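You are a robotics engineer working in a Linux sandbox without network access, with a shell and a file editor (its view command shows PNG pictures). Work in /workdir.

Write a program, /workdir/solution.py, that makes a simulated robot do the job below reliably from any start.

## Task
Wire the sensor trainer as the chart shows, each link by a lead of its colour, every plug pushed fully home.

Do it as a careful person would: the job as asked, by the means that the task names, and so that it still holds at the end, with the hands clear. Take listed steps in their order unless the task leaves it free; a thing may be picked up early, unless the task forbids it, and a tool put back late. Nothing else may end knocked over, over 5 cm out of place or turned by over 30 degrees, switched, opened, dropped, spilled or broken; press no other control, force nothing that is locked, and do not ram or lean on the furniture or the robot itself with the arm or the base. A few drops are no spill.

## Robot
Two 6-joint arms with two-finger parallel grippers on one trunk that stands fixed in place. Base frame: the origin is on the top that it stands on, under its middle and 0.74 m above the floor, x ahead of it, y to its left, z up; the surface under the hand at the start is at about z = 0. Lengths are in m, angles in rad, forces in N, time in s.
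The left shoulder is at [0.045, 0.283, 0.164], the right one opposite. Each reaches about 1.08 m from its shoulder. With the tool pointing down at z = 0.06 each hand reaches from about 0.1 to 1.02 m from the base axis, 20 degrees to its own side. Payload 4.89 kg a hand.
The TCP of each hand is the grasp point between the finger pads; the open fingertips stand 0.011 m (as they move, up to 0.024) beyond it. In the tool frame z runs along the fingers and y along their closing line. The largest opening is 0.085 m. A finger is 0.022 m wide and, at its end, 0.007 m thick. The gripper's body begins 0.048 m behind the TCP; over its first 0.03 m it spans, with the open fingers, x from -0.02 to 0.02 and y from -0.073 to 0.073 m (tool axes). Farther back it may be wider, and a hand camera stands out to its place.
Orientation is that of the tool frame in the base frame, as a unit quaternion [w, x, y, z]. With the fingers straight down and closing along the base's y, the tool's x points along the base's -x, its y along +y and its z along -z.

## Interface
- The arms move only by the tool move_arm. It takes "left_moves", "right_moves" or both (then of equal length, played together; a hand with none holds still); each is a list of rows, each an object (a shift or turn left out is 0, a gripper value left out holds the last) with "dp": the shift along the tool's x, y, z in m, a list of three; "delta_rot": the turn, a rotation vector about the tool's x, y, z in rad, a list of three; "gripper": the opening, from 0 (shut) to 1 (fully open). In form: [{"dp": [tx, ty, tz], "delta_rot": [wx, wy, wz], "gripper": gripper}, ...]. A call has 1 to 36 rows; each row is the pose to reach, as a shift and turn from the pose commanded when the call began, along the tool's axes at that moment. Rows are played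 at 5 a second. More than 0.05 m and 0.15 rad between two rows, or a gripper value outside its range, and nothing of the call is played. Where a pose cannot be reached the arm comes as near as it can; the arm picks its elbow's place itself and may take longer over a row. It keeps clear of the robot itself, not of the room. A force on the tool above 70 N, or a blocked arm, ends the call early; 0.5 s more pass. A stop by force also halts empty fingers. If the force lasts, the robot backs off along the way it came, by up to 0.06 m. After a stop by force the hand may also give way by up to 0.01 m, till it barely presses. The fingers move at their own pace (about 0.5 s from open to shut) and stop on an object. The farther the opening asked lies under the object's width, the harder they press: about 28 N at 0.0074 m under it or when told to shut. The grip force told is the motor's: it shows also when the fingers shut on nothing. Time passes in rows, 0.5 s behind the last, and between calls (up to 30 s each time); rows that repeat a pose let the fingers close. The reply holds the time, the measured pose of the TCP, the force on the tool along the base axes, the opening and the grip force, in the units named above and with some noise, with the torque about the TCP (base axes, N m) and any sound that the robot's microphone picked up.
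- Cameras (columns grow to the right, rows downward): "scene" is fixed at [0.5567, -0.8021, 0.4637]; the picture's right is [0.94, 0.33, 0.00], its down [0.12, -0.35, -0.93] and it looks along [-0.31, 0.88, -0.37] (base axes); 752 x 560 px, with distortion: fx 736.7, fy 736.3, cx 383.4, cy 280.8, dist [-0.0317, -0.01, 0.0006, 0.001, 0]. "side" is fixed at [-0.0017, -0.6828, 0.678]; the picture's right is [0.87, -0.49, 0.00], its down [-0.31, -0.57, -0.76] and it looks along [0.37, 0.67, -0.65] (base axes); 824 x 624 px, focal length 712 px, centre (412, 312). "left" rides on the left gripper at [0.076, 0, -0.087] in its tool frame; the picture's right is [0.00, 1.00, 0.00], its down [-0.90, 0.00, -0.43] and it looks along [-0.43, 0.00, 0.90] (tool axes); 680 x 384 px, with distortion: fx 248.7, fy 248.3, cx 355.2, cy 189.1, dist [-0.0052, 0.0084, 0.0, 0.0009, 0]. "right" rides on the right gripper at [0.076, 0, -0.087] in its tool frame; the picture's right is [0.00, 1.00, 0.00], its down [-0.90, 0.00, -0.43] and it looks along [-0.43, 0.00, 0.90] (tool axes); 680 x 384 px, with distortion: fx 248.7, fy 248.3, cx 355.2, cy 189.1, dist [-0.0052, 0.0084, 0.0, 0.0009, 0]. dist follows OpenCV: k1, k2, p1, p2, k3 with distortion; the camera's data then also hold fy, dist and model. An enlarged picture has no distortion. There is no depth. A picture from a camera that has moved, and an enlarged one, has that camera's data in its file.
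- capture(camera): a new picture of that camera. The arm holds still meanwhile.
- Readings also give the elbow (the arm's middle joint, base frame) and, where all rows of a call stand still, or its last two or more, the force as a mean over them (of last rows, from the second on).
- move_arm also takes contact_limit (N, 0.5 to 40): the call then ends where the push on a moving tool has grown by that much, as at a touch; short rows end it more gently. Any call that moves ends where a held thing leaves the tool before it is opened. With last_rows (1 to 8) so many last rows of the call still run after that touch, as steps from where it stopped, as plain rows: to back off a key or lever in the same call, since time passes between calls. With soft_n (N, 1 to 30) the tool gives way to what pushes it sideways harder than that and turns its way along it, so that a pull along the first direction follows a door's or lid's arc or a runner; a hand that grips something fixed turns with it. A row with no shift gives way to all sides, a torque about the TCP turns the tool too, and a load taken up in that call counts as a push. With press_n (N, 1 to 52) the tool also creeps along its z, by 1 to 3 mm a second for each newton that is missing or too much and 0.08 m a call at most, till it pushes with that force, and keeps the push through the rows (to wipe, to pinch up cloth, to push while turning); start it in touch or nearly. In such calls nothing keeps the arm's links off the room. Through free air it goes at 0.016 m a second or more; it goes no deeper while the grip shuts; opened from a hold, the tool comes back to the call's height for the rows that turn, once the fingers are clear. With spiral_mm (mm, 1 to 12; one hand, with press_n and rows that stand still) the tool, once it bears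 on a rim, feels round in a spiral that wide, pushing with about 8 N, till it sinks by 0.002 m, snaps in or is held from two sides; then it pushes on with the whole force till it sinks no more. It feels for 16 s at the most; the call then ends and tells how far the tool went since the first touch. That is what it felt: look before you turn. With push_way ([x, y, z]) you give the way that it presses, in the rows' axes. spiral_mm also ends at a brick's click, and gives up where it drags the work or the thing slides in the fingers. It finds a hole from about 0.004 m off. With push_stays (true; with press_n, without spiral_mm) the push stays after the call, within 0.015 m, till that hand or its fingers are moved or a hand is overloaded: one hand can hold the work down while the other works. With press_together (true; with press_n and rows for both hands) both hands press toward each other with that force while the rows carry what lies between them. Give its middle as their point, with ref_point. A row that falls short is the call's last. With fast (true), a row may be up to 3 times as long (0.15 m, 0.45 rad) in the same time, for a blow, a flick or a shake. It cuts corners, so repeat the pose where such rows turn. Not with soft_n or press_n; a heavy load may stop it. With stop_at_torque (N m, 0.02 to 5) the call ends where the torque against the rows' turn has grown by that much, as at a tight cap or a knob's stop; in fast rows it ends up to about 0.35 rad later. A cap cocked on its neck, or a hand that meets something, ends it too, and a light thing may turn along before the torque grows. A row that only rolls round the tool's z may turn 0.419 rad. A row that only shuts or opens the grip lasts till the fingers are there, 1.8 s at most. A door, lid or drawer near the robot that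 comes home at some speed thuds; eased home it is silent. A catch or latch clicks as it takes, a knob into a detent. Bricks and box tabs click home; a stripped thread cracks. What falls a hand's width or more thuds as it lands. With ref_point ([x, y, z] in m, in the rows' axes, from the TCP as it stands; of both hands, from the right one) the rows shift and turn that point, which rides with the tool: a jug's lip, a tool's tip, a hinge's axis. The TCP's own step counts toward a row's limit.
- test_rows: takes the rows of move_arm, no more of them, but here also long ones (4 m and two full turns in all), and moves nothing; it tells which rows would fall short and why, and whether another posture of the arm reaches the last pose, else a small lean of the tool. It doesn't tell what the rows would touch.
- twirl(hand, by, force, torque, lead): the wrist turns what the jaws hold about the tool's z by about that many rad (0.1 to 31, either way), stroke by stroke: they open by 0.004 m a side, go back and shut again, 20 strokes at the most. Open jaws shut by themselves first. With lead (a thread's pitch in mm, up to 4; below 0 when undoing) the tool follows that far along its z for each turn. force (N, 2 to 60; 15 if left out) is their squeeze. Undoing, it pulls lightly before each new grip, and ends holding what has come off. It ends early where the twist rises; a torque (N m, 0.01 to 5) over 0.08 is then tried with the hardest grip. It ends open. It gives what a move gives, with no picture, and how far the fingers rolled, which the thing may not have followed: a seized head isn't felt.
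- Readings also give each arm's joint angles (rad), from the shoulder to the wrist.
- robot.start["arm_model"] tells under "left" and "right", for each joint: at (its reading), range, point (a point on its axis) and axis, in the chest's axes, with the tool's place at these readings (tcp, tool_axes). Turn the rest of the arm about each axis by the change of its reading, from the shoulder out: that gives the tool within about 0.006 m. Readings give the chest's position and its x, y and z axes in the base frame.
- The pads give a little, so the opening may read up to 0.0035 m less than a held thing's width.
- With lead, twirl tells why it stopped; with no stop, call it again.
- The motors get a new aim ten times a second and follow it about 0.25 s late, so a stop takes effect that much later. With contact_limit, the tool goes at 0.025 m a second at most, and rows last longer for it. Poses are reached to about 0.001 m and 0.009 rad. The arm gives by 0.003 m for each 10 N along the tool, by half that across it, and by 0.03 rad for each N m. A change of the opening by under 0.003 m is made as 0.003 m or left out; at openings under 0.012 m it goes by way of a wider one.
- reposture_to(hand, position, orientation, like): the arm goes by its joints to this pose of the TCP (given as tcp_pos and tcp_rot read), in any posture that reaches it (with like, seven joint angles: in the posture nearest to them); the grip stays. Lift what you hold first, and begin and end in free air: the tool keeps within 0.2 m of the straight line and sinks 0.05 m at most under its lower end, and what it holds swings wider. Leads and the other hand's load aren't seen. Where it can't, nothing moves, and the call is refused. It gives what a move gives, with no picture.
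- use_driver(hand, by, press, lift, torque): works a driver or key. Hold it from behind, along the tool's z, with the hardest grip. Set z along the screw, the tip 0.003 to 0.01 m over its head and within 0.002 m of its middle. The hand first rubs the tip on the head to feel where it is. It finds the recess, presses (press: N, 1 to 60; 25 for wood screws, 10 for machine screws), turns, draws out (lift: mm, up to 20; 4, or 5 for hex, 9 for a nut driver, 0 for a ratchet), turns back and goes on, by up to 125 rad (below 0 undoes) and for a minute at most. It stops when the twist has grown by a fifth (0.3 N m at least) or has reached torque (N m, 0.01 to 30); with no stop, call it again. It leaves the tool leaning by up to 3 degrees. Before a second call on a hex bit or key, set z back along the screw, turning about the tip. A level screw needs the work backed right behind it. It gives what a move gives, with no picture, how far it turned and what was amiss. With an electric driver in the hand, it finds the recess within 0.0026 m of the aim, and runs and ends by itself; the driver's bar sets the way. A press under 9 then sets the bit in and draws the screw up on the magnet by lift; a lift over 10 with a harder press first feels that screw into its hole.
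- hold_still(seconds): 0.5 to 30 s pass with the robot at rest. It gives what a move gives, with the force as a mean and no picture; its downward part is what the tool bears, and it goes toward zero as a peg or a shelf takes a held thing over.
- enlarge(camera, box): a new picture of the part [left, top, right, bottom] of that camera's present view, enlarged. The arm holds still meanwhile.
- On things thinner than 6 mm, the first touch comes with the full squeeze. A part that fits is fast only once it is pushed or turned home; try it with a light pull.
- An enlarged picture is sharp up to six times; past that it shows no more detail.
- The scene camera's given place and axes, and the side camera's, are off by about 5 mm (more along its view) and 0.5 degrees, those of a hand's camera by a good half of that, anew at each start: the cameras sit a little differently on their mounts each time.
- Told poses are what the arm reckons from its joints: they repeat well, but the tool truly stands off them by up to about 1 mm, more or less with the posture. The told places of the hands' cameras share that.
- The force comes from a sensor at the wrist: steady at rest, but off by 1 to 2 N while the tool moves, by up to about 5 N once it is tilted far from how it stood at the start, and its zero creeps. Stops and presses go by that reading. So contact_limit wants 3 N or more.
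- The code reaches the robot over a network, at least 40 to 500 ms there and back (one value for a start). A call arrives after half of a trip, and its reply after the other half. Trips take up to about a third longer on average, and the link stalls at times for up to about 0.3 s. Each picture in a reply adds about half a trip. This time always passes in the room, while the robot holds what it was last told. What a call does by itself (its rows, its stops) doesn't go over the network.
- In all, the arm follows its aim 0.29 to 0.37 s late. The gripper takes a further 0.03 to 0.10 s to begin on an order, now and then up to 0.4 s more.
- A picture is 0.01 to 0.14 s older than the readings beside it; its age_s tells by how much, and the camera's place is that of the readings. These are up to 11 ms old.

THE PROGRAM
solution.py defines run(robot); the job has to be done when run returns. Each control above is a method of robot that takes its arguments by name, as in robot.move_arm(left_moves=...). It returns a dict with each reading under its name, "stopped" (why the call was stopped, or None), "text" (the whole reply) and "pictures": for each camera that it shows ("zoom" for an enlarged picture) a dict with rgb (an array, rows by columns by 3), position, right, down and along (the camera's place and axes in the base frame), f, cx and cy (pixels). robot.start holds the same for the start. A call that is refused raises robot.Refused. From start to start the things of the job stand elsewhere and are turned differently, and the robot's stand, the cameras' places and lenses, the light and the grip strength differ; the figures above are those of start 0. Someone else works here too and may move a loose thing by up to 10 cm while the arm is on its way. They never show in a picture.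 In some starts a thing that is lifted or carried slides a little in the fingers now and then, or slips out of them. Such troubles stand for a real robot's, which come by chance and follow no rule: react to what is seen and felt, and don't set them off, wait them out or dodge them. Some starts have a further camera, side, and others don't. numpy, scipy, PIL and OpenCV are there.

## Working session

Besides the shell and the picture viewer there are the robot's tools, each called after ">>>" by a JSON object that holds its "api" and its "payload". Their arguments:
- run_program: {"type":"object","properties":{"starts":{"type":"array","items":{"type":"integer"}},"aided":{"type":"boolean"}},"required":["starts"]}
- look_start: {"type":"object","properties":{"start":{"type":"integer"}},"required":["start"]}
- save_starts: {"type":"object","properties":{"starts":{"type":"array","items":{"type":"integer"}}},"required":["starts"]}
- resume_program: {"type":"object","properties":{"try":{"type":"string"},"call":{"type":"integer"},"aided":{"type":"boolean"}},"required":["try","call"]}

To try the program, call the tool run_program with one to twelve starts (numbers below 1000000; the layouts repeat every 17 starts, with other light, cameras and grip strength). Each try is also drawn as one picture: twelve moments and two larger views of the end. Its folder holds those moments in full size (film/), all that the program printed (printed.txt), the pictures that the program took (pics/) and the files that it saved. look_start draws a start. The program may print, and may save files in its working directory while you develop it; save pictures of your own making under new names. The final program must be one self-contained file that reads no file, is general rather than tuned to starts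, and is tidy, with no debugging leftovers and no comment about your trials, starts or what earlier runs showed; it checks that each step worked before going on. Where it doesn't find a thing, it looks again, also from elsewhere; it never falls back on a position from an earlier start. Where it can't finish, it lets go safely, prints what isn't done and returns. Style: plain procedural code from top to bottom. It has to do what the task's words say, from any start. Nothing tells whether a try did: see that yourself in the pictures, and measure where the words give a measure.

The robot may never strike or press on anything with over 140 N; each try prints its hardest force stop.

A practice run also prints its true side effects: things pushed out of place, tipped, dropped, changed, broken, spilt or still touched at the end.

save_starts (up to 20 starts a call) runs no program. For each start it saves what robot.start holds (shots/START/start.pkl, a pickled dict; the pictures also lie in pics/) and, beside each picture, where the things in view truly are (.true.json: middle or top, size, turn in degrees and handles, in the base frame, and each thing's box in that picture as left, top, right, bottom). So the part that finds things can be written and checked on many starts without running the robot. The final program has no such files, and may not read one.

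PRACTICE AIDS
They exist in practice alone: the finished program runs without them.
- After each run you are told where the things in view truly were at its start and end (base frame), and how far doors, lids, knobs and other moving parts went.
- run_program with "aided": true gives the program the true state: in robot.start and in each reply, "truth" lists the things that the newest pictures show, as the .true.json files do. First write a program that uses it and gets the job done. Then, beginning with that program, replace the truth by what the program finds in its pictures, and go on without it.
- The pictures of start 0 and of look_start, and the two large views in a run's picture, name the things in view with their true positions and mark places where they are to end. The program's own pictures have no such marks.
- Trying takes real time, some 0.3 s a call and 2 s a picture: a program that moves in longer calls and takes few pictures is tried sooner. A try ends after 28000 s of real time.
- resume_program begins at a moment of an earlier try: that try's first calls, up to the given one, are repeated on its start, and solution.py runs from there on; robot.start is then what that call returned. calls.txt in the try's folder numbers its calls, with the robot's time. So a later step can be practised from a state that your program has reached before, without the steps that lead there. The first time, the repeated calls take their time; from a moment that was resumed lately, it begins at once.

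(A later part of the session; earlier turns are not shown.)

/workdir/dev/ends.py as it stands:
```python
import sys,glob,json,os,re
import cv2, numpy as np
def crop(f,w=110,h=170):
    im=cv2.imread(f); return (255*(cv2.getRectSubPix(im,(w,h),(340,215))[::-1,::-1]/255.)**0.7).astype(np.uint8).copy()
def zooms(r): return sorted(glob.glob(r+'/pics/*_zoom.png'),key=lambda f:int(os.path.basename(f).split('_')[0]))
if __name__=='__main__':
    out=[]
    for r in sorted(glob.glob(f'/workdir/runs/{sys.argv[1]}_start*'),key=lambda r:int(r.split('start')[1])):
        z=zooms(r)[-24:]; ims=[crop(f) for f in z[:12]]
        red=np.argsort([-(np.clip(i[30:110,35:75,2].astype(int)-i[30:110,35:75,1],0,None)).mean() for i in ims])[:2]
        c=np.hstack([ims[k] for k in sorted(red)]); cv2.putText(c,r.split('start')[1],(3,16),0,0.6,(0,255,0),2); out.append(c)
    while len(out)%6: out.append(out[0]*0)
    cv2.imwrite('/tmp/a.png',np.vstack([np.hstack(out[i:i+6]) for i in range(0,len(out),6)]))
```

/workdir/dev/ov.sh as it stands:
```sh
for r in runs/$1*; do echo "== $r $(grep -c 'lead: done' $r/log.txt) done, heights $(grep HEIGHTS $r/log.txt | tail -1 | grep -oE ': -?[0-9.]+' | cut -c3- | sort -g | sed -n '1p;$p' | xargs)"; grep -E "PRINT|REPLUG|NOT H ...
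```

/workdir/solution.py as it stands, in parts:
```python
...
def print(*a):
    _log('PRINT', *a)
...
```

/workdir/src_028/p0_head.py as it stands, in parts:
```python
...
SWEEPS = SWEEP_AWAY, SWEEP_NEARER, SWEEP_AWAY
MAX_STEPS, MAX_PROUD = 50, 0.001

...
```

>>> {"api": "run_program", "payload": {"starts": [52,1045,1083,1069,1003,1063,1090,1084,1030,1051,1043,1095]}}

```text
start 52: the program ran to its end; ended at 2277 s after 1115 calls; force stops 0; side effects: none; picture: runs/033_start52/film.png
truly, at the start (base frame, m): yellow lead middle [0.307, 0.356, 0.003]; yellow plug middle [0.209, 0.353, 0.008], turned -73.0 degrees; yellow plug middle [0.224, 0.304, 0.008], turned -73.0 degrees; yellow lead middle [0.167, 0.052, 0.003]; yellow plug middle [0.084, 0.105, 0.008], turned -107.0 degrees; yellow plug middle [0.069, 0.055, 0.008], turned -107.0 degrees; yellow lead middle [0.244, 0.072, 0.004]; yellow plug middle [0.155, 0.114, 0.008], turned -100.0 degrees; yellow plug middle [0.146, 0.063, 0.007], turned -99.0 degrees; blue lead middle [0.341, -0.048, 0.032]; blue plug middle [0.279, 0.009, 0.008], turned -115.0 degrees; blue plug middle [0.257, -0.037, 0.008], turned -115.0 degrees; blue lead middle [0.255, -0.089, 0.003]; blue plug middle [0.159, -0.057, 0.008], turned -87.0 degrees; blue plug middle [0.162, -0.109, 0.008], turned -87.0 degrees; red lead middle [0.328, -0.216, 0.003]
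truly, at the end (base frame, m): yellow lead middle [0.375, 0.186, 0.077]; yellow plug middle [0.378, 0.09, 0.054], turned 112.0 degrees; yellow plug middle [0.378, 0.273, 0.054], turned 18.0 degrees; yellow lead middle [0.421, 0.116, 0.107]; yellow plug middle [0.378, 0.215, 0.054], turned -70.0 degrees; yellow plug middle [0.378, 0.0, 0.054], turned -65.0 degrees; yellow lead middle [0.416, 0.117, 0.1]; yellow plug middle [0.378, 0.045, 0.054], turned 165.0 degrees; yellow plug middle [0.378, 0.157, 0.054], turned -99.0 degrees; blue lead middle [0.427, -0.031, 0.126]; blue plug middle [0.434, 0.045, 0.054], turned -147.0 degrees; blue plug middle [0.378, -0.125, 0.054], turned -85.0 degrees; blue lead middle [0.426, 0.003, 0.109]; blue plug middle [0.378, -0.067, 0.054], turned -82.0 degrees; blue plug middle [0.434, 0.09, 0.054], turned -61.0 degrees; red lead middle [0.43, -0.085, 0.097]

start 1045: the program ran to its end; ended at 1239 s after 554 calls; force stops 0; side effects: none; picture: runs/033_start1045/film.png
truly, at the start (base frame, m): yellow lead middle [0.306, 0.467, 0.003]; yellow plug middle [0.217, 0.427, 0.008], turned -50.0 degrees; yellow plug middle [0.25, 0.387, 0.008], turned -51.0 degrees; yellow lead middle [0.25, 0.161, 0.003]; yellow plug middle [0.167, 0.214, 0.008], turned -107.0 degrees; yellow plug middle [0.152, 0.165, 0.008], turned -107.0 degrees; yellow lead middle [0.34, 0.188, 0.008]; yellow plug middle [0.241, 0.189, 0.008], turned -69.0 degrees; yellow plug middle [0.261, 0.142, 0.008], turned -68.0 degrees; blue lead middle [0.354, 0.042, 0.003]; blue plug middle [0.277, 0.066, 0.008], turned -89.0 degrees; blue plug middle [0.278, 0.014, 0.008], turned -89.0 degrees; blue lead middle [0.279, -0.047, 0.003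]; blue plug middle [0.181, -0.042, 0.008], turned -77.0 degrees; blue plug middle [0.193, -0.093, 0.008], turned -77.0 degrees; red lead middle [0.391, -0.167, 0.003]
truly, at the end (base frame, m): yellow lead middle [0.433, 0.253, 0.084]; yellow plug middle [0.428, 0.14, 0.054], turned -122.0 degrees; yellow plug middle [0.428, 0.323, 0.054], turned -61.0 degrees; yellow lead middle [0.467, 0.161, 0.113]; yellow plug middle [0.428, 0.265, 0.054], turned -68.0 degrees; yellow plug middle [0.428, 0.05, 0.054], turned -81.0 degrees; yellow lead middle [0.443, 0.159, 0.08]; yellow plug middle [0.428, 0.095, 0.054], turned 171.0 degrees; yellow plug middle [0.428, 0.207, 0.054], turned -81.0 degrees; blue lead middle [0.463, 0.034, 0.12]; blue plug middle [0.428, -0.075, 0.054], turned -96.0 degrees; blue plug middle [0.484, 0.095, 0.054], turned 107.0 degrees; blue lead middle [0.476, 0.046, 0.086]; blue plug middle [0.428, -0.017, 0.054], turned -92.0 degrees; blue plug middle [0.484, 0.14, 0.054], turned 101.0 degrees; red lead middle [0.465, -0.031, 0.109]

start 1083: the program ran to its end; ended at 1363 s after 607 calls; force stops 0; side effects: none; picture: runs/033_start1083/film.png
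truly, at the start (base frame, m): yellow lead middle [0.406, 0.234, 0.019]; yellow plug middle [0.327, 0.287, 0.008], turned -94.0 degrees; yellow plug middle [0.323, 0.236, 0.008], turned -94.0 degrees; yellow lead middle [0.299, 0.145, 0.003]; yellow plug middle [0.208, 0.179, 0.008], turned -95.0 degrees; yellow plug middle [0.203, 0.128, 0.008], turned -95.0 degrees; yellow lead middle [0.371, -0.001, 0.003]; yellow plug middle [0.318, 0.021, 0.008], turned -81.0 degrees; yellow plug middle [0.326, -0.03, 0.008], turned -81.0 degrees; blue lead middle [0.297, -0.138, 0.003]; blue plug middle [0.206, -0.101, 0.008], turned -97.0 degrees; blue plug middle [0.199, -0.152, 0.008], turned -97.0 degrees; blue lead middle [0.362, -0.237, 0.01]; blue plug middle [0.285, -0.211, 0.008], turned -91.0 degrees; blue plug middle [0.284, -0.263, 0.008], turned -91.0 degrees; red lead middle [0.311, -0.344, 0.003]
truly, at the end (base frame, m): yellow lead middle [0.427, 0.075, 0.128]; yellow plug middle [0.428, -0.01, 0.054], turned 152.0 degrees; yellow plug middle [0.428, 0.173, 0.054], turned -85.0 degrees; yellow lead middle [0.445, 0.008, 0.069]; yellow plug middle [0.428, -0.055, 0.054], turned 110.0 degrees; yellow plug middle [0.428, 0.057, 0.054], turned -89.0 degrees; yellow lead middle [0.433, 0.011, 0.119]; yellow plug middle [0.428, 0.115, 0.054], turned -88.0 degrees; yellow plug middle [0.428, -0.1, 0.054], turned -40.0 degrees; blue lead middle [0.481, -0.076, 0.089]; blue plug middle [0.484, -0.01, 0.054], turned -99.0 degrees; blue plug middle [0.428, -0.167, 0.054], turned -96.0 degrees; blue lead middle [0.481, -0.128, 0.115]; blue plug middle [0.428, -0.225, 0.054], turned -107.0 degrees; blue plug middle [0.484, -0.055, 0.054], turned 72.0 degrees; red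 lead middle [0.495, -0.197, 0.107]

start 1069: the program ran to its end; ended at 1808 s after 777 calls; force stops 0; side effects: none; picture: runs/033_start1069/film.png
truly, at the start (base frame, m): yellow lead middle [0.323, 0.315, 0.003]; yellow plug middle [0.266, 0.364, 0.008], turned -109.0 degrees; yellow plug middle [0.249, 0.315, 0.008], turned -109.0 degrees; yellow lead middle [0.18, 0.146, 0.003]; yellow plug middle [0.088, 0.147, 0.008], turned -87.0 degrees; yellow plug middle [0.091, 0.096, 0.008], turned -87.0 degrees; yellow lead middle [0.327, 0.107, 0.032]; yellow plug middle [0.244, 0.129, 0.008], turned -81.0 degrees; yellow plug middle [0.248, 0.092, 0.007], turned -88.0 degrees; blue lead middle [0.339, 0.003, 0.04]; blue plug middle [0.258, 0.019, 0.008], turned -69.0 degrees; blue plug middle [0.277, -0.029, 0.008], turned -69.0 degrees; blue lead middle [0.228, 0.024, 0.003]; blue plug middle [0.13, 0.017, 0.008], turned -71.0 degrees; blue plug middle [0.148, -0.032, 0.008], turned -70.0 degrees; red lead middle [0.35, -0.304, 0.003]
truly, at the end (base frame, m): yellow lead middle [0.398, 0.165, 0.125]; yellow plug middle [0.378, 0.091, 0.054], turned 105.0 degrees; yellow plug middle [0.378, 0.272, 0.054], turned -59.0 degrees; yellow lead middle [0.42, 0.126, 0.116]; yellow plug middle [0.378, 0.157, 0.054], turned -91.0 degrees; yellow plug middle [0.378, 0.045, 0.054], turned -59.0 degrees; yellow lead middle [0.39, 0.103, 0.092]; yellow plug middle [0.378, 0.0, 0.054], turned -167.0 degrees; yellow plug middle [0.378, 0.215, 0.054], turned -86.0 degrees; blue lead middle [0.402, -0.068, 0.104]; blue plug middle [0.434, 0.045, 0.054], turned -157.0 degrees; blue plug middle [0.378, -0.124, 0.054], turned -82.0 degrees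; blue lead middle [0.442, 0.002, 0.129]; blue plug middle [0.434, 0.09, 0.054], turned -113.0 degrees; blue plug middle [0.378, -0.067, 0.054], turned -87.0 degrees; red lead middle [0.43, -0.1, 0.106]

start 1003: the program ran to its end; ended at 1504 s after 583 calls; force stops 0; side effects: none; picture: runs/033_start1003/film.png
truly, at the start (base frame, m): yellow lead middle [0.374, 0.217, 0.004]; yellow plug middle [0.307, 0.248, 0.008], turned -78.0 degrees; yellow plug middle [0.318, 0.197, 0.008], turned -78.0 degrees; yellow lead middle [0.343, 0.099, 0.003]; yellow plug middle [0.264, 0.13, 0.008], turned -102.0 degrees; yellow plug middle [0.253, 0.079, 0.008], turned -102.0 degrees; yellow lead middle [0.332, 0.0, 0.003]; yellow plug middle [0.236, 0.03, 0.008], turned -80.0 degrees; yellow plug middle [0.245, -0.021, 0.008], turned -81.0 degrees; blue lead middle [0.29, -0.139, 0.006]; blue plug middle [0.208, -0.085, 0.007], turned -109.0 degrees; blue plug middle [0.191, -0.134, 0.008], turned -104.0 degrees; blue lead middle [0.269, -0.2, 0.004]; blue plug middle [0.17, -0.206, 0.007], turned -72.0 degrees; blue plug middle [0.188, -0.254, 0.008], turned -73.0 degrees; red lead middle [0.203, -0.194, 0.003]
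truly, at the end (base frame, m): yellow lead middle [0.438, 0.06, 0.107]; yellow plug middle [0.428, -0.01, 0.054], turned 98.0 degrees; yellow plug middle [0.428, 0.173, 0.054], turned -85.0 degrees; yellow lead middle [0.463, 0.033, 0.11]; yellow plug middle [0.428, 0.057, 0.054], turned -97.0 degrees; yellow plug middle [0.428, -0.055, 0.054], turned 33.0 degrees; yellow lead middle [0.466, 0.006, 0.11]; yellow plug middle [0.428, 0.115, 0.054], turned -88.0 degrees; yellow plug middle [0.428, -0.1, 0.054], turned -66.0 degrees; blue lead middle [0.475, -0.106, 0.082]; blue plug middle [0.428, -0.167, 0.054], turned -92.0 degrees; blue plug middle [0.484, -0.01, 0.054], turned 100.0 degrees; blue lead middle [0.475, -0.134, 0.132]; blue plug middle [0.428, -0.225, 0.054], turned -89.0 degrees; blue plug middle [0.484, -0.055, 0.054], turned 46.0 degrees; red lead middle [0.503, -0.21, 0.102]

start 1063: the program ran to its end; ended at 1262 s after 578 calls; force stops 0; side effects: none; picture: runs/033_start1063/film.png
truly, at the start (base frame, m): yellow lead middle [0.322, 0.255, 0.003]; yellow plug middle [0.246, 0.317, 0.008], turned -114.0 degrees; yellow plug middle [0.225, 0.269, 0.008], turned -114.0 degrees; yellow lead middle [0.384, 0.184, 0.037]; yellow plug middle [0.31, 0.234, 0.008], turned -103.0 degrees; yellow plug middle [0.299, 0.184, 0.008], turned -103.0 degrees; yellow lead middle [0.325, 0.118, 0.003]; yellow plug middle [0.227, 0.121, 0.008], turned -76.0 degrees; yellow plug middle [0.239, 0.071, 0.008], turned -76.0 degrees; blue lead middle [0.333, -0.009, 0.008]; blue plug middle [0.235, 0.005, 0.008], turned -81.0 degrees; blue plug middle [0.243, -0.047, 0.008], turned -81.0 degrees; blue lead middle [0.266, -0.062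, 0.003]; blue plug middle [0.167, -0.068, 0.008], turned -71.0 degrees; blue plug middle [0.184, -0.117, 0.008], turned -71.0 degrees; red lead middle [0.381, -0.31, 0.003]
truly, at the end (base frame, m): yellow lead middle [0.442, 0.12, 0.1]; yellow plug middle [0.428, 0.215, 0.054], turned -83.0 degrees; yellow plug middle [0.429, 0.0, 0.054], turned -80.0 degrees; yellow lead middle [0.451, 0.182, 0.077]; yellow plug middle [0.428, 0.09, 0.054], turned -126.0 degrees; yellow plug middle [0.428, 0.273, 0.054], turned -62.0 degrees; yellow lead middle [0.478, 0.105, 0.121]; yellow plug middle [0.429, 0.157, 0.054], turned -93.0 degrees; yellow plug middle [0.428, 0.045, 0.054], turned -77.0 degrees; blue lead middle [0.472, -0.052, 0.074]; blue plug middle [0.428, -0.125, 0.054], turned -87.0 degrees; blue plug middle [0.484, 0.045, 0.054], turned 74.0 degrees; blue lead middle [0.486, 0.005, 0.099]; blue plug middle [0.484, 0.09, 0.054], turned -104.0 degrees; blue plug middle [0.428, -0.067, 0.054], turned -89.0 degrees; red lead middle [0.494, -0.095, 0.119]

start 1090: the program ran to its end; ended at 1660 s after 628 calls; force stops 0; side effects: none; picture: runs/033_start1090/film.png
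truly, at the start (base frame, m): yellow lead middle [0.377, 0.37, 0.003]; yellow plug middle [0.279, 0.374, 0.008], turned -77.0 degrees; yellow plug middle [0.291, 0.324, 0.008], turned -77.0 degrees; yellow lead middle [0.233, 0.103, 0.003]; yellow plug middle [0.157, 0.119, 0.008], turned -116.0 degrees; yellow plug middle [0.134, 0.073, 0.008], turned -116.0 degrees; yellow lead middle [0.352, 0.057, 0.003]; yellow plug middle [0.265, 0.077, 0.008], turned -65.0 degrees; yellow plug middle [0.286, 0.03, 0.008], turned -65.0 degrees; blue lead middle [0.336, -0.067, 0.003]; blue plug middle [0.256, -0.044, 0.008], turned -106.0 degrees; blue plug middle [0.242, -0.093, 0.008], turned -106.0 degrees; blue lead middle [0.377, -0.145, 0.031]; blue plug middle [0.29, -0.158, 0.008], turned -70.0 degrees; blue plug middle [0.307, -0.207, 0.008], turned -70.0 degrees; red lead middle [0.312, -0.237, 0.003]
truly, at the end (base frame, m): yellow lead middle [0.475, 0.13, 0.096]; yellow plug middle [0.428, 0.04, 0.054], turned 118.0 degrees; yellow plug middle [0.428, 0.223, 0.054], turned -86.0 degrees; yellow lead middle [0.459, 0.067, 0.12]; yellow plug middle [0.428, 0.165, 0.054], turned -93.0 degrees; yellow plug middle [0.428, -0.05, 0.054], turned -94.0 degrees; yellow lead middle [0.413, 0.05, 0.058]; yellow plug middle [0.428, -0.005, 0.054], turned -99.0 degrees; yellow plug middle [0.428, 0.107, 0.054], turned -58.0 degrees; blue lead middle [0.483, -0.03, 0.13]; blue plug middle [0.484, 0.04, 0.054], turned -70.0 degrees; blue plug middle [0.428, -0.117, 0.054], turned -87.0 degrees; blue lead middle [0.483, -0.1, 0.079]; blue plug middle [0.484, -0.005, 0.054], turned -117.0 degrees; blue plug middle [0.428, -0.175, 0.054], turned -96.0 degrees; red lead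 middle [0.494, -0.163, 0.087]

start 1084: the program ran to its end; ended at 2153 s after 769 calls; force stops 0; side effects: none; picture: runs/033_start1084/film.png
truly, at the start (base frame, m): yellow lead middle [0.314, 0.272, 0.003]; yellow plug middle [0.221, 0.3, 0.008], turned -91.0 degrees; yellow plug middle [0.219, 0.248, 0.008], turned -91.0 degrees; yellow lead middle [0.309, 0.136, 0.003]; yellow plug middle [0.239, 0.197, 0.008], turned -125.0 degrees; yellow plug middle [0.209, 0.155, 0.008], turned -125.0 degrees; yellow lead middle [0.345, 0.083, 0.005]; yellow plug middle [0.272, 0.151, 0.008], turned -94.0 degrees; yellow plug middle [0.269, 0.1, 0.008], turned -94.0 degrees; blue lead middle [0.353, -0.083, 0.003]; blue plug middle [0.287, -0.108, 0.008], turned -87.0 degrees; blue plug middle [0.291, -0.16, 0.008], turned -86.0 degrees; blue lead middle [0.211, -0.113, 0.003]; blue plug middle [0.147, -0.038, 0.008], turned -124.0 degrees; blue plug middle [0.118, -0.081, 0.008], turned -124.0 degrees; red lead middle [0.203, -0.222, 0.003]
truly, at the end (base frame, m): yellow lead middle [0.427, 0.05, 0.124]; yellow plug middle [0.429, -0.05, 0.054], turned 118.0 degrees; yellow plug middle [0.428, 0.165, 0.054], turned -89.0 degrees; yellow lead middle [0.471, 0.141, 0.117]; yellow plug middle [0.428, 0.223, 0.054], turned -83.0 degrees; yellow plug middle [0.428, 0.04, 0.054], turned -71.0 degrees; yellow lead middle [0.416, 0.046, 0.059]; yellow plug middle [0.429, -0.005, 0.054], turned -131.0 degrees; yellow plug middle [0.428, 0.107, 0.054], turned -78.0 degrees; blue lead middle [0.486, -0.078, 0.127]; blue plug middle [0.484, -0.005, 0.054], turned -74.0 degrees; blue plug middle [0.428, -0.175, 0.054], turned -98.0 degrees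; blue lead middle [0.478, -0.03, 0.132]; blue plug middle [0.428, -0.117, 0.054], turned -88.0 degrees; blue plug middle [0.484, 0.04, 0.054], turned 99.0 degrees; red lead middle [0.485, -0.139, 0.122]

start 1030: the program ran to its end; ended at 1330 s after 567 calls; force stops 0; side effects: none; picture: runs/033_start1030/film.png
truly, at the start (base frame, m): yellow lead middle [0.251, 0.254, 0.003]; yellow plug middle [0.154, 0.268, 0.008], turned -83.0 degrees; yellow plug middle [0.16, 0.217, 0.008], turned -83.0 degrees; yellow lead middle [0.337, 0.173, 0.018]; yellow plug middle [0.254, 0.19, 0.007], turned -85.0 degrees; yellow plug middle [0.258, 0.141, 0.007], turned -85.0 degrees; yellow lead middle [0.306, 0.069, 0.003]; yellow plug middle [0.209, 0.059, 0.008], turned -68.0 degrees; yellow plug middle [0.228, 0.011, 0.008], turned -68.0 degrees; blue lead middle [0.279, -0.041, 0.003]; blue plug middle [0.181, -0.038, 0.008], turned -76.0 degrees; blue plug middle [0.193, -0.088, 0.008], turned -76.0 degrees; blue lead middle [0.321, -0.228, 0.003]; blue plug middle [0.253, -0.157, 0.008], turned -121.0 degrees; blue plug middle [0.226, -0.202, 0.008], turned -121.0 degrees; red lead middle [0.241, -0.225, 0.01]
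truly, at the end (base frame, m): yellow lead middle [0.44, 0.056, 0.101]; yellow plug middle [0.428, -0.05, 0.054], turned 84.0 degrees; yellow plug middle [0.429, 0.165, 0.054], turned -97.0 degrees; yellow lead middle [0.458, 0.134, 0.123]; yellow plug middle [0.428, 0.04, 0.054], turned -51.0 degrees; yellow plug middle [0.428, 0.223, 0.054], turned -91.0 degrees; yellow lead middle [0.41, 0.044, 0.065]; yellow plug middle [0.428, -0.005, 0.054], turned -129.0 degrees; yellow plug middle [0.428, 0.107, 0.054], turned -96.0 degrees; blue lead middle [0.475, -0.063, 0.077]; blue plug middle [0.484, 0.04, 0.054], turned 151.0 degrees; blue plug middle [0.428, -0.117, 0.054], turned -88.0 degrees; blue lead middle [0.465, -0.081, 0.135]; blue plug middle [0.428, -0.175, 0.054], turned -91.0 degrees; blue plug middle [0.484, -0.005, 0.054], turned 28.0 degrees; red lead middle [0.478, -0.152, 0.071]

start 1051: the program ran to its end; ended at 1276 s after 543 calls; force stops 0; side effects: none; picture: runs/033_start1051/film.png
truly, at the start (base frame, m): yellow lead middle [0.343, 0.256, 0.003]; yellow plug middle [0.252, 0.27, 0.008], turned -80.0 degrees; yellow plug middle [0.261, 0.219, 0.008], turned -80.0 degrees; yellow lead middle [0.318, 0.126, 0.003]; yellow plug middle [0.232, 0.174, 0.008], turned -104.0 degrees; yellow plug middle [0.22, 0.123, 0.008], turned -104.0 degrees; yellow lead middle [0.29, 0.041, 0.004]; yellow plug middle [0.199, 0.075, 0.008], turned -98.0 degrees; yellow plug middle [0.192, 0.024, 0.008], turned -98.0 degrees; blue lead middle [0.362, -0.047, 0.003]; blue plug middle [0.296, -0.012, 0.008], turned -85.0 degrees; blue plug middle [0.3, -0.063, 0.008], turned -85.0 degrees; blue lead middle [0.258, -0.111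, 0.003]; blue plug middle [0.157, -0.125, 0.008], turned -57.0 degrees; blue plug middle [0.185, -0.168, 0.008], turned -57.0 degrees; red lead middle [0.344, -0.313, 0.003]
truly, at the end (base frame, m): yellow lead middle [0.452, 0.109, 0.113]; yellow plug middle [0.428, 0.04, 0.054], turned 124.0 degrees; yellow plug middle [0.428, 0.223, 0.054], turned -80.0 degrees; yellow lead middle [0.477, 0.073, 0.116]; yellow plug middle [0.428, 0.107, 0.054], turned -87.0 degrees; yellow plug middle [0.428, -0.005, 0.054], turned -33.0 degrees; yellow lead middle [0.429, 0.07, 0.074]; yellow plug middle [0.428, 0.165, 0.054], turned -88.0 degrees; yellow plug middle [0.428, -0.05, 0.054], turned -44.0 degrees; blue lead middle [0.446, -0.126, 0.095]; blue plug middle [0.484, -0.005, 0.054], turned 89.0 degrees; blue plug middle [0.428, -0.175, 0.054], turned -89.0 degrees; blue lead middle [0.489, -0.054, 0.121]; blue plug middle [0.484, 0.04, 0.054], turned -109.0 degrees; blue plug middle [0.428, -0.117, 0.054], turned -90.0 degrees; red lead middle [0.492, -0.145, 0.121]

start 1043: the program ran to its end; ended at 1364 s after 545 calls; force stops 0; side effects: none; picture: runs/033_start1043/film.png
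truly, at the start (base frame, m): yellow lead middle [0.32, 0.282, 0.003]; yellow plug middle [0.222, 0.279, 0.008], turned -73.0 degrees; yellow plug middle [0.237, 0.23, 0.008], turned -73.0 degrees; yellow lead middle [0.39, 0.163, 0.042]; yellow plug middle [0.327, 0.165, 0.007], turned -89.0 degrees; yellow plug middle [0.322, 0.103, 0.007], turned -84.0 degrees; yellow lead middle [0.309, 0.075, 0.003]; yellow plug middle [0.211, 0.069, 0.008], turned -71.0 degrees; yellow plug middle [0.228, 0.02, 0.008], turned -71.0 degrees; blue lead middle [0.371, -0.058, 0.003]; blue plug middle [0.317, -0.057, 0.008], turned -60.0 degrees; blue plug middle [0.343, -0.101, 0.008], turned -60.0 degrees; blue lead middle [0.241, -0.122, 0.003]; blue plug middle [0.148, -0.091, 0.008], turned -93.0 degrees; blue plug middle [0.145, -0.143, 0.008], turned -93.0 degrees; red lead middle [0.308, -0.272, 0.003]
truly, at the end (base frame, m): yellow lead middle [0.42, 0.055, 0.073]; yellow plug middle [0.428, -0.05, 0.054], turned -123.0 degrees; yellow plug middle [0.428, 0.165, 0.054], turned -93.0 degrees; yellow lead middle [0.457, 0.14, 0.125]; yellow plug middle [0.428, 0.223, 0.054], turned -88.0 degrees; yellow plug middle [0.428, 0.04, 0.054], turned -69.0 degrees; yellow lead middle [0.43, 0.034, 0.137]; yellow plug middle [0.428, -0.005, 0.054], turned 152.0 degrees; yellow plug middle [0.428, 0.107, 0.054], turned -87.0 degrees; blue lead middle [0.471, -0.057, 0.087]; blue plug middle [0.428, -0.175, 0.054], turned -91.0 degrees; blue plug middle [0.484, -0.005, 0.054], turned 70.0 degrees; blue lead middle [0.471, -0.024, 0.082]; blue plug middle [0.428, -0.117, 0.054], turned -88.0 degrees; blue plug middle [0.484, 0.04, 0.054], turned 83.0 degrees; red lead middle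 [0.483, -0.141, 0.127]

start 1095: the program ran to its end; ended at 1445 s after 687 calls; force stops 0; side effects: none; picture: runs/033_start1095/film.png
truly, at the start (base frame, m): yellow lead middle [0.336, 0.345, 0.003]; yellow plug middle [0.244, 0.313, 0.008], turned -55.0 degrees; yellow plug middle [0.273, 0.27, 0.008], turned -55.0 degrees; yellow lead middle [0.336, 0.159, 0.003]; yellow plug middle [0.259, 0.204, 0.008], turned -113.0 degrees; yellow plug middle [0.239, 0.157, 0.008], turned -113.0 degrees; yellow lead middle [0.366, 0.056, 0.004]; yellow plug middle [0.297, 0.076, 0.008], turned -68.0 degrees; yellow plug middle [0.316, 0.028, 0.008], turned -68.0 degrees; blue lead middle [0.331, -0.018, 0.007]; blue plug middle [0.233, -0.037, 0.008], turned -60.0 degrees; blue plug middle [0.259, -0.081, 0.008], turned -60.0 degrees; blue lead middle [0.268, -0.098, 0.003]; blue plug middle [0.169, -0.098, 0.008], turned -75.0 degrees; blue plug middle [0.183, -0.148, 0.008], turned -75.0 degrees; red lead middle [0.385, -0.268, 0.003]
truly, at the end (base frame, m): yellow lead middle [0.475, 0.13, 0.094]; yellow plug middle [0.428, 0.04, 0.054], turned 99.0 degrees; yellow plug middle [0.428, 0.223, 0.054], turned -80.0 degrees; yellow lead middle [0.471, 0.069, 0.12]; yellow plug middle [0.428, 0.107, 0.054], turned -89.0 degrees; yellow plug middle [0.428, -0.005, 0.054], turned -38.0 degrees; yellow lead middle [0.417, 0.056, 0.062]; yellow plug middle [0.428, -0.05, 0.054], turned -101.0 degrees; yellow plug middle [0.428, 0.165, 0.054], turned -86.0 degrees; blue lead middle [0.478, -0.043, 0.1]; blue plug middle [0.484, 0.04, 0.054], turned -106.0 degrees; blue plug middle [0.428, -0.117, 0.054], turned -84.0 degrees; blue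 lead middle [0.499, -0.109, 0.113]; blue plug middle [0.484, -0.005, 0.054], turned -99.0 degrees; blue plug middle [0.428, -0.175, 0.054], turned -96.0 degrees; red lead middle [0.474, -0.127, 0.108]
```

```bash
cd /workdir; ls runs | cut -c1-3 | uniq | tail -4 | tr '\n' ' '; cmp runs/033_start52/solution.py solution.py; bash dev/ov.sh 033 | grep -v "out of reach" | cut -c1-140; python3 dev/ends.py 033
```

```text
025 026 027 033 == runs/033_start1003 6 done, heights -0.2 0.6
[388 984s] PRINT LIMIT to IN 2: the plug has to be gripped anew.
== runs/033_start1030 6 done, heights -0.5 0.8
== runs/033_start1043 6 done, heights -0.3 0.9
== runs/033_start1045 6 done, heights -0.3 0.3
== runs/033_start1051 6 done, heights -0.3 0.5
== runs/033_start1063 6 done, heights -0.5 0.9
[346 737s]    >> heard: thud | stopped in row 17 (left hand): the held thing left the tool [268.9, 188.8, 120.7]
[347 740s] PRINT METAL to IN 1: the plug has to be gripped anew.
== runs/033_start1069 6 done, heights -0.4 0.9
[499 1158s] PRINT LIGHT to IN 3: the plug has to be gripped anew.
[528 1237s] PRINT LIGHT to IN 3: the plug has to be gripped anew.
[544 1265s] CONNECT LIGHT REPLUG
[555 1304s]    >> heard: thud | stopped in row 8 (left hand): the held thing left the tool [362.1, 207.9, 238.7]
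[555 1304s] PRINT LIGHT to IN 3: the plug is not between the fingers.
[626 1482s] PRINT LIGHT to IN 3: the plug has to be gripped anew.
[655 1547s] PRINT LIGHT to IN 3: the plug has to be gripped anew.
[671 1575s] CONNECT LIGHT REPLUG
== runs/033_start1083 6 done, heights -0.6 0.6
[421 936s] PRINT LIMIT to IN 2: the plug has to be gripped anew.
[526 1190s] PRINT LIGHT to IN 3: the plug has to be gripped anew.
== runs/033_start1084 6 done, heights -0.8 0.5
[198 458s] PRINT BUZZER to OUT 2: the plug has to be gripped anew.
[227 532s] PRINT BUZZER to OUT 2: the plug has to be gripped anew.
[243 567s] CONNECT BUZZER REPLUG
[367 972s]   NOT HOME depth 14.2 xy [-0.1, -0.2] F [0.8, -2.4, 11.9]
[372 986s] PRINT LAMP to OUT 1: the plug has to be gripped anew.
[480 1286s] PRINT METAL to IN 1: the loose end for IN 1 is not found.
[571 1580s] PRINT LIMIT to IN 2: there is no room for the fingers at the yellow plug.
[587 1636s] PRINT LIMIT to IN 2: there is no room for the fingers at the yellow plug.
[599 1657s] CONNECT LIMIT REPLUG
== runs/033_start1090 6 done, heights -0.3 0.6
[412 1084s] PRINT LIMIT to IN 2: the plug is not between the fingers.
[437 1155s] PRINT LIMIT to IN 2: the plug is not between the fingers.
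[453 1192s] CONNECT LIMIT REPLUG
== runs/033_start1095 6 done, heights -0.4 0.3
[364 784s] PRINT METAL to IN 1: the two plugs do not seem to be on one lead.
[376 827s] PRINT METAL to IN 1: the two plugs do not seem to be on one lead.
== runs/033_start52 6 done, heights -4.8 0.4
[138 307s]    >> heard: thud, thud [239.6, -247.9, 313.4]
[176 397s] PRINT BUZZER to OUT 2: the plug has to be gripped anew.
[226 499s] PRINT LAMP to OUT 1: no loose blue lead is found.
[244 555s] PRINT LAMP to OUT 1: the blue plug is no longer where it was seen.
[421 926s] PRINT METAL to IN 1: the left hand cannot get at the yellow plug.
[463 965s] PRINT METAL to IN 1: the left hand cannot get at the yellow plug.
[475 982s] CONNECT METAL REPLUG
[536 1096s] PRINT METAL to IN 1: there is no room for the fingers at the yellow plug.
[552 1131s] PRINT METAL to IN 1: there is no room for the fingers at the yellow plug.
[564 1145s] CONNECT METAL REPLUG
[621 1280s] PRINT METAL to IN 1: there is no room for the fingers at the yellow plug.
[637 1321s] PRINT METAL to IN 1: there is no room for the fingers at the yellow plug.
[649 1336s] CONNECT METAL REPLUG
[708 1477s] PRINT METAL to IN 1: the plug has to be gripped anew.
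```

View /tmp/a.png

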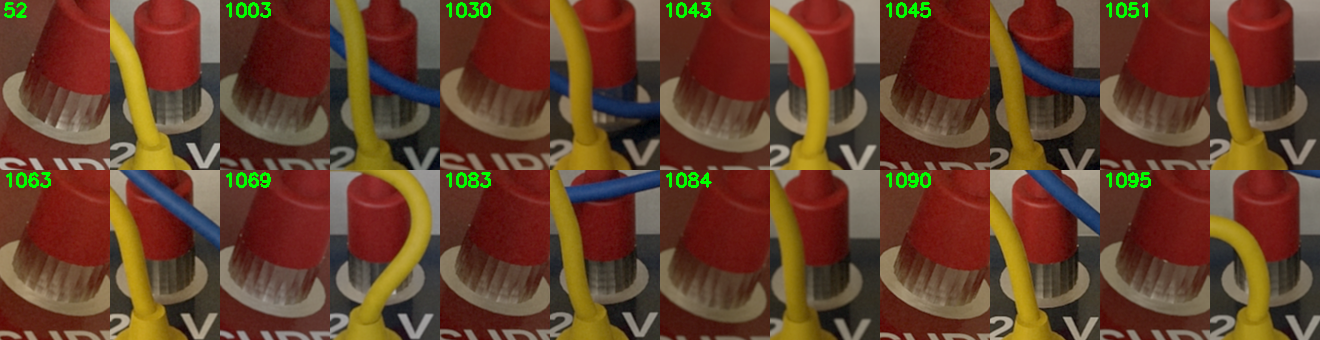

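```bash
cd /workdir && grep -c SURVEY runs/033_start52/log.txt; awk -F'[][ ]' '$2>=340 && $2<=392' runs/033_start1095/log.txt | grep -v "plug [0-9]* \(red\|blue\)" | cut -c1-175 | head -34; echo; awk -F'[][ ]' '$2>=485 && $2<=660' runs/033_start1069/log.txt | grep -E "TARGET|grips|picked|PRINT|SPOT|slip|CONNECT|unreach" | cut -c1-130 | uniq -f3 -w20 | head -48
```

```text
31
[341 738s]   heading -0.0
[343 742s]   held slip [0.7, 0.0, 0.0] 0.3 slant 0.9 yellow  [392, 42, 106] hd -24 tilt 0 lk [0.56, 0.11, 0.86]
[346 752s]    nudge -7.0 went [0.0, -0.6, -5.6] dF [-0.3, 0.2, 4.1] T [0.24, 0.14, 0.33]
[347 754s]    >> heard: snap [409.1, 39.5, 70.5]
[347 754s]    nudge -15.3 went [-0.4, -0.6, -9.4] dF [1.0, 0.1, 16.3] T [0.22, -0.13, 0.33]
[348 756s]   HOME depth 11.8 xy [0.3, -0.9] F [2.4, -2.2, 8.2]
[364 784s] SURVEY 10 left
[364 784s]    plug 6 yellow METAL [428, 224, 55] hd 0 tilt 0 lk [-0.67, -0.16, 0.8]
[364 784s]    plug 7 yellow IN 1 [427, 41, 55] hd 0 tilt 0 lk [-0.64, -0.48, 0.97]
[364 784s]    plug 8 yellow  [238, 158, 8] hd -23 tilt 90 lk [0.53, 0.12, 0.86]
[364 784s]    plug 9 yellow  [285, 296, 8] hd -28 tilt 90 lk [0.51, 0.14, 0.84]
[364 784s]    plug 10 yellow  [259, 205, 8] hd -24 tilt 90 lk [0.52, 0.12, 0.85]
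[364 784s]    plug 11 yellow  [361, 42, 16] hd 32 tilt 56 lk [0.37, 0.1, 0.86]
[364 784s]   leads [(0, 1, 12.9, 305), (4, 5, 10.8, 310), (2, 3, 52.1, 295), (8, 10, 7.0, 320), (7, 11, 7.5, 320), (6, 9, 58.5, 320)]
[364 784s] PRINT METAL to IN 1: the two plugs do not seem to be on one lead.
[376 827s] SURVEY 11 left
[376 827s]    plug 6 yellow METAL [428, 224, 55] hd 0 tilt 0 lk [-0.63, -0.21, 0.81]
[376 827s]    plug 7 yellow IN 1 [427, 41, 55] hd 0 tilt 0 lk [-0.7, -0.52, 0.98]
[376 827s]    plug 8 yellow  [239, 158, 8] hd -23 tilt 90 lk [0.59, 0.1, 0.86]
[376 827s]    plug 9 yellow  [285, 295, 8] hd -28 tilt 89 lk [0.59, 0.12, 0.84]
[376 827s]    plug 10 yellow  [259, 205, 8] hd -24 tilt 90 lk [0.59, 0.1, 0.86]
[376 827s]    plug 11 yellow  [361, 42, 15] hd 32 tilt 56 lk [0.38, 0.09, 0.88]
[376 827s]   leads [(0, 1, 14.8, 305), (4, 5, 11.0, 315), (2, 3, 48.8, 300), (8, 9, 7.1, 325), (7, 11, 9.3, 325), (6, 10, 62.0, 315)]
[376 827s] PRINT METAL to IN 1: the two plugs do not seem to be on one lead.
[388 862s] SURVEY 12 left
[388 862s]    plug 6 yellow METAL [428, 224, 55] hd 0 tilt 0 lk [-0.6, -0.21, 0.8]
[388 862s]    plug 7 yellow IN 1 [427, 41, 55] hd 0 tilt 0 lk [-0.85, -0.52, 0.96]
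[388 862s]    plug 8 yellow  [238, 158, 8] hd -23 tilt 90 lk [0.52, 0.11, 0.86]
[388 862s]    plug 9 yellow  [259, 205, 8] hd -24 tilt 90 lk [0.52, 0.12, 0.86]
[388 862s]    plug 10 yellow  [285, 296, 8] hd -28 tilt 90 lk [0.5, 0.13, 0.85]
[388 862s]    plug 11 yellow  [361, 43, 15] hd 32 tilt 56 lk [0.28, 0.07, 0.88]
[388 862s]   leads [(0, 1, 15.6, 310), (4, 5, 10.6, 310), (2, 3, 50.3, 310), (8, 9, 7.0, 320), (7, 11, 7.9, 320), (6, 10, 58.0, 320)]
[388 862s]    grips [427.5, 40.8, 60.8] [([0.8, 0.0, 0.027, 0.0], 0.0)] 0.4s
[392 889s]   picked tip [18.7, 0.0, 40.4] w 0.0152 26.5

[486 1106s] CONNECT IN 3 
[486 1106s] TARGET yellow  [268, 134, 8] hd 18 tilt 89 lk [0.48, 0.12, 0.82]
[490 1141s]    grips [273.8, 135.8, 7.6] [([1.57, 0.0, 0.027, 0.0], 8.1)] 0.1s
[495 1151s]   picked tip [26.7, 0.0, 16.4] w 0.0148 28.9
[496 1153s]   SPOT [192.9, 113.2, 0.1] 0.5
[499 1158s] PRINT LIGHT to IN 3: the plug has to be gripped anew.
[515 1186s] CONNECT IN 3 
[515 1186s] TARGET yellow  [264, 137, 8] hd 20 tilt 89 lk [0.47, 0.12, 0.81]
[519 1219s]    grips [269.0, 139.0, 7.6] [([1.57, 0.0, 0.027, 0.0], 8.1)] 0.1s
[524 1229s]   picked tip [26.8, 0.0, 16.8] w 0.0148 28.7
[525 1231s]   SPOT [192.9, 113.2, 0.1] 0.5
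[528 1237s] PRINT LIGHT to IN 3: the plug has to be gripped anew.
[544 1265s] CONNECT LIGHT REPLUG
[544 1265s]    grips [377.2, 213.8, 60.2] [([0.8, 0.0, 0.027, 0.0], 0.0)] 0.4s
[545 1265s]    unreachable left hand would fall short: row 10, 11, 12, 13, 14, 15, 16 (row 10: the arm would meet the robot's body
[553 1300s]   picked tip [17.9, 0.0, 40.2] w 0.0148 28.7
[554 1302s]   SPOT [192.9, 113.2, 0.1] 0.5
[555 1304s] PRINT LIGHT to IN 3: the plug is not between the fingers.
[571 1327s]    grips [292.9, 131.1, 11.2] [([1.0, 0.0, 0.027, 0.0], 0.5)] 0.3s
[572 1327s]    grips [382.7, 109.0, 55.0] [] 0.4s
[572 1327s] CONNECT LIGHT 
[572 1327s] TARGET yellow  [287, 130, 10] hd 14 tilt 77 lk [0.45, 0.14, 0.82]
[576 1359s]    grips [292.9, 130.8, 11.0] [([1.0, 0.0, 0.027, 0.0], 0.8)] 0.2s
[581 1369s]   picked tip [23.3, 0.0, 35.7] w 0.0148 28.4
[582 1371s]   SPOT [192.9, 113.2, 0.1] 0.5
[586 1387s]    unreachable left hand would fall short: row 7, 8, 9, 10, 11, 12, 13, 14, 15, 16, 17 (row 7: the arm would meet the 
[592 1393s]   held slip [-1.1, -0.6, 0.0] -0.7 slant 0.99 yellow  [345, 203, 105] hd -169 tilt 1 lk [0.54, 0.16, 0.86]
[613 1436s] CONNECT IN 3 
[613 1436s] TARGET yellow  [283, 212, 9] hd -6 tilt 96 lk [0.52, 0.07, 0.82]
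[617 1465s]    grips [288.3, 211.8, 8.7] [([1.9, 0.0, 0.027, 0.0], 8.0)] 0.1s
[622 1474s]   picked tip [24.5, 0.0, 9.8] w 0.0148 29.0
[623 1476s]   SPOT [192.9, 113.2, 0.1] 0.5
[626 1482s] PRINT LIGHT to IN 3: the plug has to be gripped anew.
[642 1510s] CONNECT IN 3 
[642 1510s] TARGET yellow  [220, 130, 12] hd 20 tilt 108 lk [0.57, 0.08, 0.82]
[646 1529s]    grips [225.2, 132.4, 9.9] [([1.9, 0.0, 0.027, 0.0], 8.0)] 0.1s
[651 1539s]   picked tip [24.6, 0.0, 9.9] w 0.0148 28.4
[652 1541s]   SPOT [192.9, 113.2, 0.1] 0.5
[655 1547s] PRINT LIGHT to IN 3: the plug has to be gripped anew.
```

```bash
cd /workdir && awk -F'[][ ]' '($2>=125 && $2<=275) || ($2>=330 && $2<=740)' runs/033_start52/log.txt | grep -E "TARGET|PRINT|SPOT|CONNECT|SURVEY|thud|look 2" | cut -c1-125 | head -75
```

```text
[126 258s] CONNECT BUZZER 
[126 258s] TARGET blue  [258, -39, 9] hd -32 tilt 86 lk [0.5, 0.15, 0.86]
[130 283s]   look 2 blue  [258, -38, 9] hd -29 tilt 84 lk [0.6, 0.18, 0.84]
[136 294s]   SPOT [206.3, -197.6, 0.4] 0.4
[138 307s]    >> heard: thud, thud [239.6, -247.9, 313.4]
[163 359s] SURVEY 4 right
[163 359s] CONNECT OUT 2 
[163 359s] TARGET blue  [296, -129, 8] hd 24 tilt 89 lk [0.57, 0.17, 0.72]
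[167 380s]   look 2 blue  [296, -129, 7] hd 24 tilt 89 lk [0.7, 0.18, 0.77]
[173 391s]   SPOT [167.7, -104.6, 0.4] -0.1
[176 397s] PRINT BUZZER to OUT 2: the plug has to be gripped anew.
[192 424s] SURVEY 5 right
[192 424s] CONNECT OUT 2 
[192 424s] TARGET blue  [265, -109, 8] hd 4 tilt 90 lk [0.59, 0.17, 0.74]
[196 442s]   look 2 blue  [264, -110, 7] hd 4 tilt 89 lk [0.65, 0.18, 0.81]
[226 499s] SURVEY 6 right
[226 499s] PRINT LAMP to OUT 1: no loose blue lead is found.
[238 532s] SURVEY 7 right
[240 532s] CONNECT LAMP 
[240 532s] TARGET blue  [388, 30, 48] hd -53 tilt 68 lk [0.68, -0.0, 0.29]
[244 555s]   look 2 blue  [387, 29, 45] hd -53 tilt 74 lk [0.55, -0.1, 0.18]
[244 555s] PRINT LAMP to OUT 1: the blue plug is no longer where it was seen.
[256 569s] SURVEY 8 right
[258 569s] CONNECT LAMP 
[258 569s] TARGET blue  [266, -61, 10] hd 46 tilt 75 lk [0.39, 0.16, 0.78]
[262 591s]   look 2 blue  [266, -61, 10] hd 45 tilt 74 lk [0.55, 0.17, 0.81]
[268 603s]   SPOT [192.8, -49.1, 0.4] -0.1
[342 806s] SURVEY 11 left
[348 806s] CONNECT METAL 
[348 806s] TARGET yellow  [224, 305, 8] hd 15 tilt 90 lk [0.62, -0.0, 0.88]
[352 826s]   look 2 yellow  [224, 305, 7] hd 16 tilt 88 lk [0.71, 0.01, 0.88]
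[358 837s]   SPOT [215.8, 185.4, 0.3] 0.5
[391 901s] SURVEY 12 left
[391 901s] CONNECT IN 1 
[391 901s] TARGET yellow  [327, 213, 17] hd 63 tilt 47 lk [0.45, 0.07, 0.83]
[395 926s]   look 2 yellow  [327, 213, 17] hd 62 tilt 49 lk [0.54, 0.09, 0.8]
[421 926s] PRINT METAL to IN 1: the left hand cannot get at the yellow plug.
[433 942s] SURVEY 13 left
[433 942s] CONNECT IN 1 
[433 942s] TARGET yellow  [327, 213, 17] hd 63 tilt 48 lk [0.41, 0.07, 0.83]
[437 965s]   look 2 yellow  [327, 213, 17] hd 62 tilt 50 lk [0.49, 0.08, 0.79]
[463 965s] PRINT METAL to IN 1: the left hand cannot get at the yellow plug.
[475 982s] SURVEY 14 left
[475 982s] CONNECT METAL REPLUG
[499 1016s]   SPOT [215.8, 185.4, 0.3] 0.5
[532 1080s] SURVEY 15 left
[532 1080s] CONNECT IN 1 
[532 1080s] TARGET yellow  [331, 136, 8] hd 96 tilt 88 lk [0.64, 0.09, 0.76]
[536 1096s]   look 2 yellow  [330, 136, 8] hd 92 tilt 88 lk [0.63, 0.11, 0.8]
[536 1096s] PRINT METAL to IN 1: there is no room for the fingers at the yellow plug.
[548 1110s] SURVEY 16 left
[548 1110s] CONNECT IN 1 
[548 1110s] TARGET yellow  [330, 136, 8] hd 95 tilt 87 lk [0.57, 0.08, 0.78]
[552 1131s]   look 2 yellow  [330, 136, 8] hd 92 tilt 87 lk [0.64, 0.1, 0.8]
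[552 1131s] PRINT METAL to IN 1: there is no room for the fingers at the yellow plug.
[564 1145s] SURVEY 17 left
[564 1145s] CONNECT METAL REPLUG
[578 1179s]   SPOT [215.8, 185.4, 0.3] 0.5
[617 1252s] SURVEY 18 left
[617 1252s] CONNECT IN 1 
[617 1252s] TARGET yellow  [329, 282, 9] hd 89 tilt 83 lk [0.59, 0.1, 0.67]
[621 1280s]   look 2 yellow  [328, 282, 7] hd 81 tilt 90 lk [0.54, 0.12, 0.72]
[621 1280s] PRINT METAL to IN 1: there is no room for the fingers at the yellow plug.
[633 1295s] SURVEY 19 left
[633 1295s] CONNECT IN 1 
[633 1295s] TARGET yellow  [330, 282, 9] hd 90 tilt 82 lk [0.5, 0.09, 0.69]
[637 1321s]   look 2 yellow  [328, 282, 7] hd 81 tilt 90 lk [0.52, 0.12, 0.7]
[637 1321s] PRINT METAL to IN 1: there is no room for the fingers at the yellow plug.
[649 1336s] SURVEY 20 left
[649 1336s] CONNECT METAL REPLUG
[660 1370s]   SPOT [215.8, 185.4, 0.3] 0.5
[695 1434s] SURVEY 21 left
[695 1434s] CONNECT IN 1 
[695 1434s] TARGET yellow  [312, 256, 9] hd 55 tilt 86 lk [0.61, 0.03, 0.8]
[699 1457s]   look 2 yellow  [312, 255, 8] hd 55 tilt 88 lk [0.62, 0.07, 0.79]
```

```bash
cd /workdir && sed -i 's/^MAX_STEPS, MAX_PROUD = 50, 0.001/MAX_STEPS, MAX_PROUD = 60, 0.001/' src/p0_head.py && ./build.sh final && cp solution.py final_a.py && awk 'length>100' solution.py | wc -l; grep -nE "open\(|pickle|_log|imwrite|development|truth" solution.py; grep -n "^ *#" solution.py | grep -v -- "-----" | cut -c1-120; grep -n "MAX_STEPS" solution.py; tail -8 solution.py; python3 -c "print([s%17 for s in [5001,5002,5003,5006,5008,5009,5010,5011,5012,5013,5014,5016]])"
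```

```text
1491 solution.py
0
21:# The trainer, in its own frame: the origin is on the table under the hub's socket IN 2.
38:# A plug, measured from its tip: black nose, metal collar, coloured body and boot.
46:# How a plug is gripped; its slant is the angle between it and the fingers.
52:# Where the other plug's tip hangs when the hand holds a lead up by one plug.
54:# The hand's way (onward, up) from there that sets this plug down and draws it over flat.
57:# The ways of a plug's tip at a socket, as (beyond it, above it).
65:# The letters that the chart uses, as strokes through points written as digit pairs (x, y).
1339:    # The hub's back row comes first, and in a row the socket nearest to the module.
63:MAX_STEPS, MAX_PROUD = 60, 0.001
1454:    for step in range(MAX_STEPS):
        set_up(job)
        wire(job)
    except (Trouble, robot.Refused) as trouble:
        print(f"The trainer is not wired: {trouble}.")
        withdraw(job, job["hand"])
    park(job, job["hand"])
    for link in job["links"]:
        print("{} to {} by a {} lead:".format(*link), "done" if link in job["made"] else "NOT DONE")
[3, 4, 5, 8, 10, 11, 12, 13, 14, 15, 16, 1]
```

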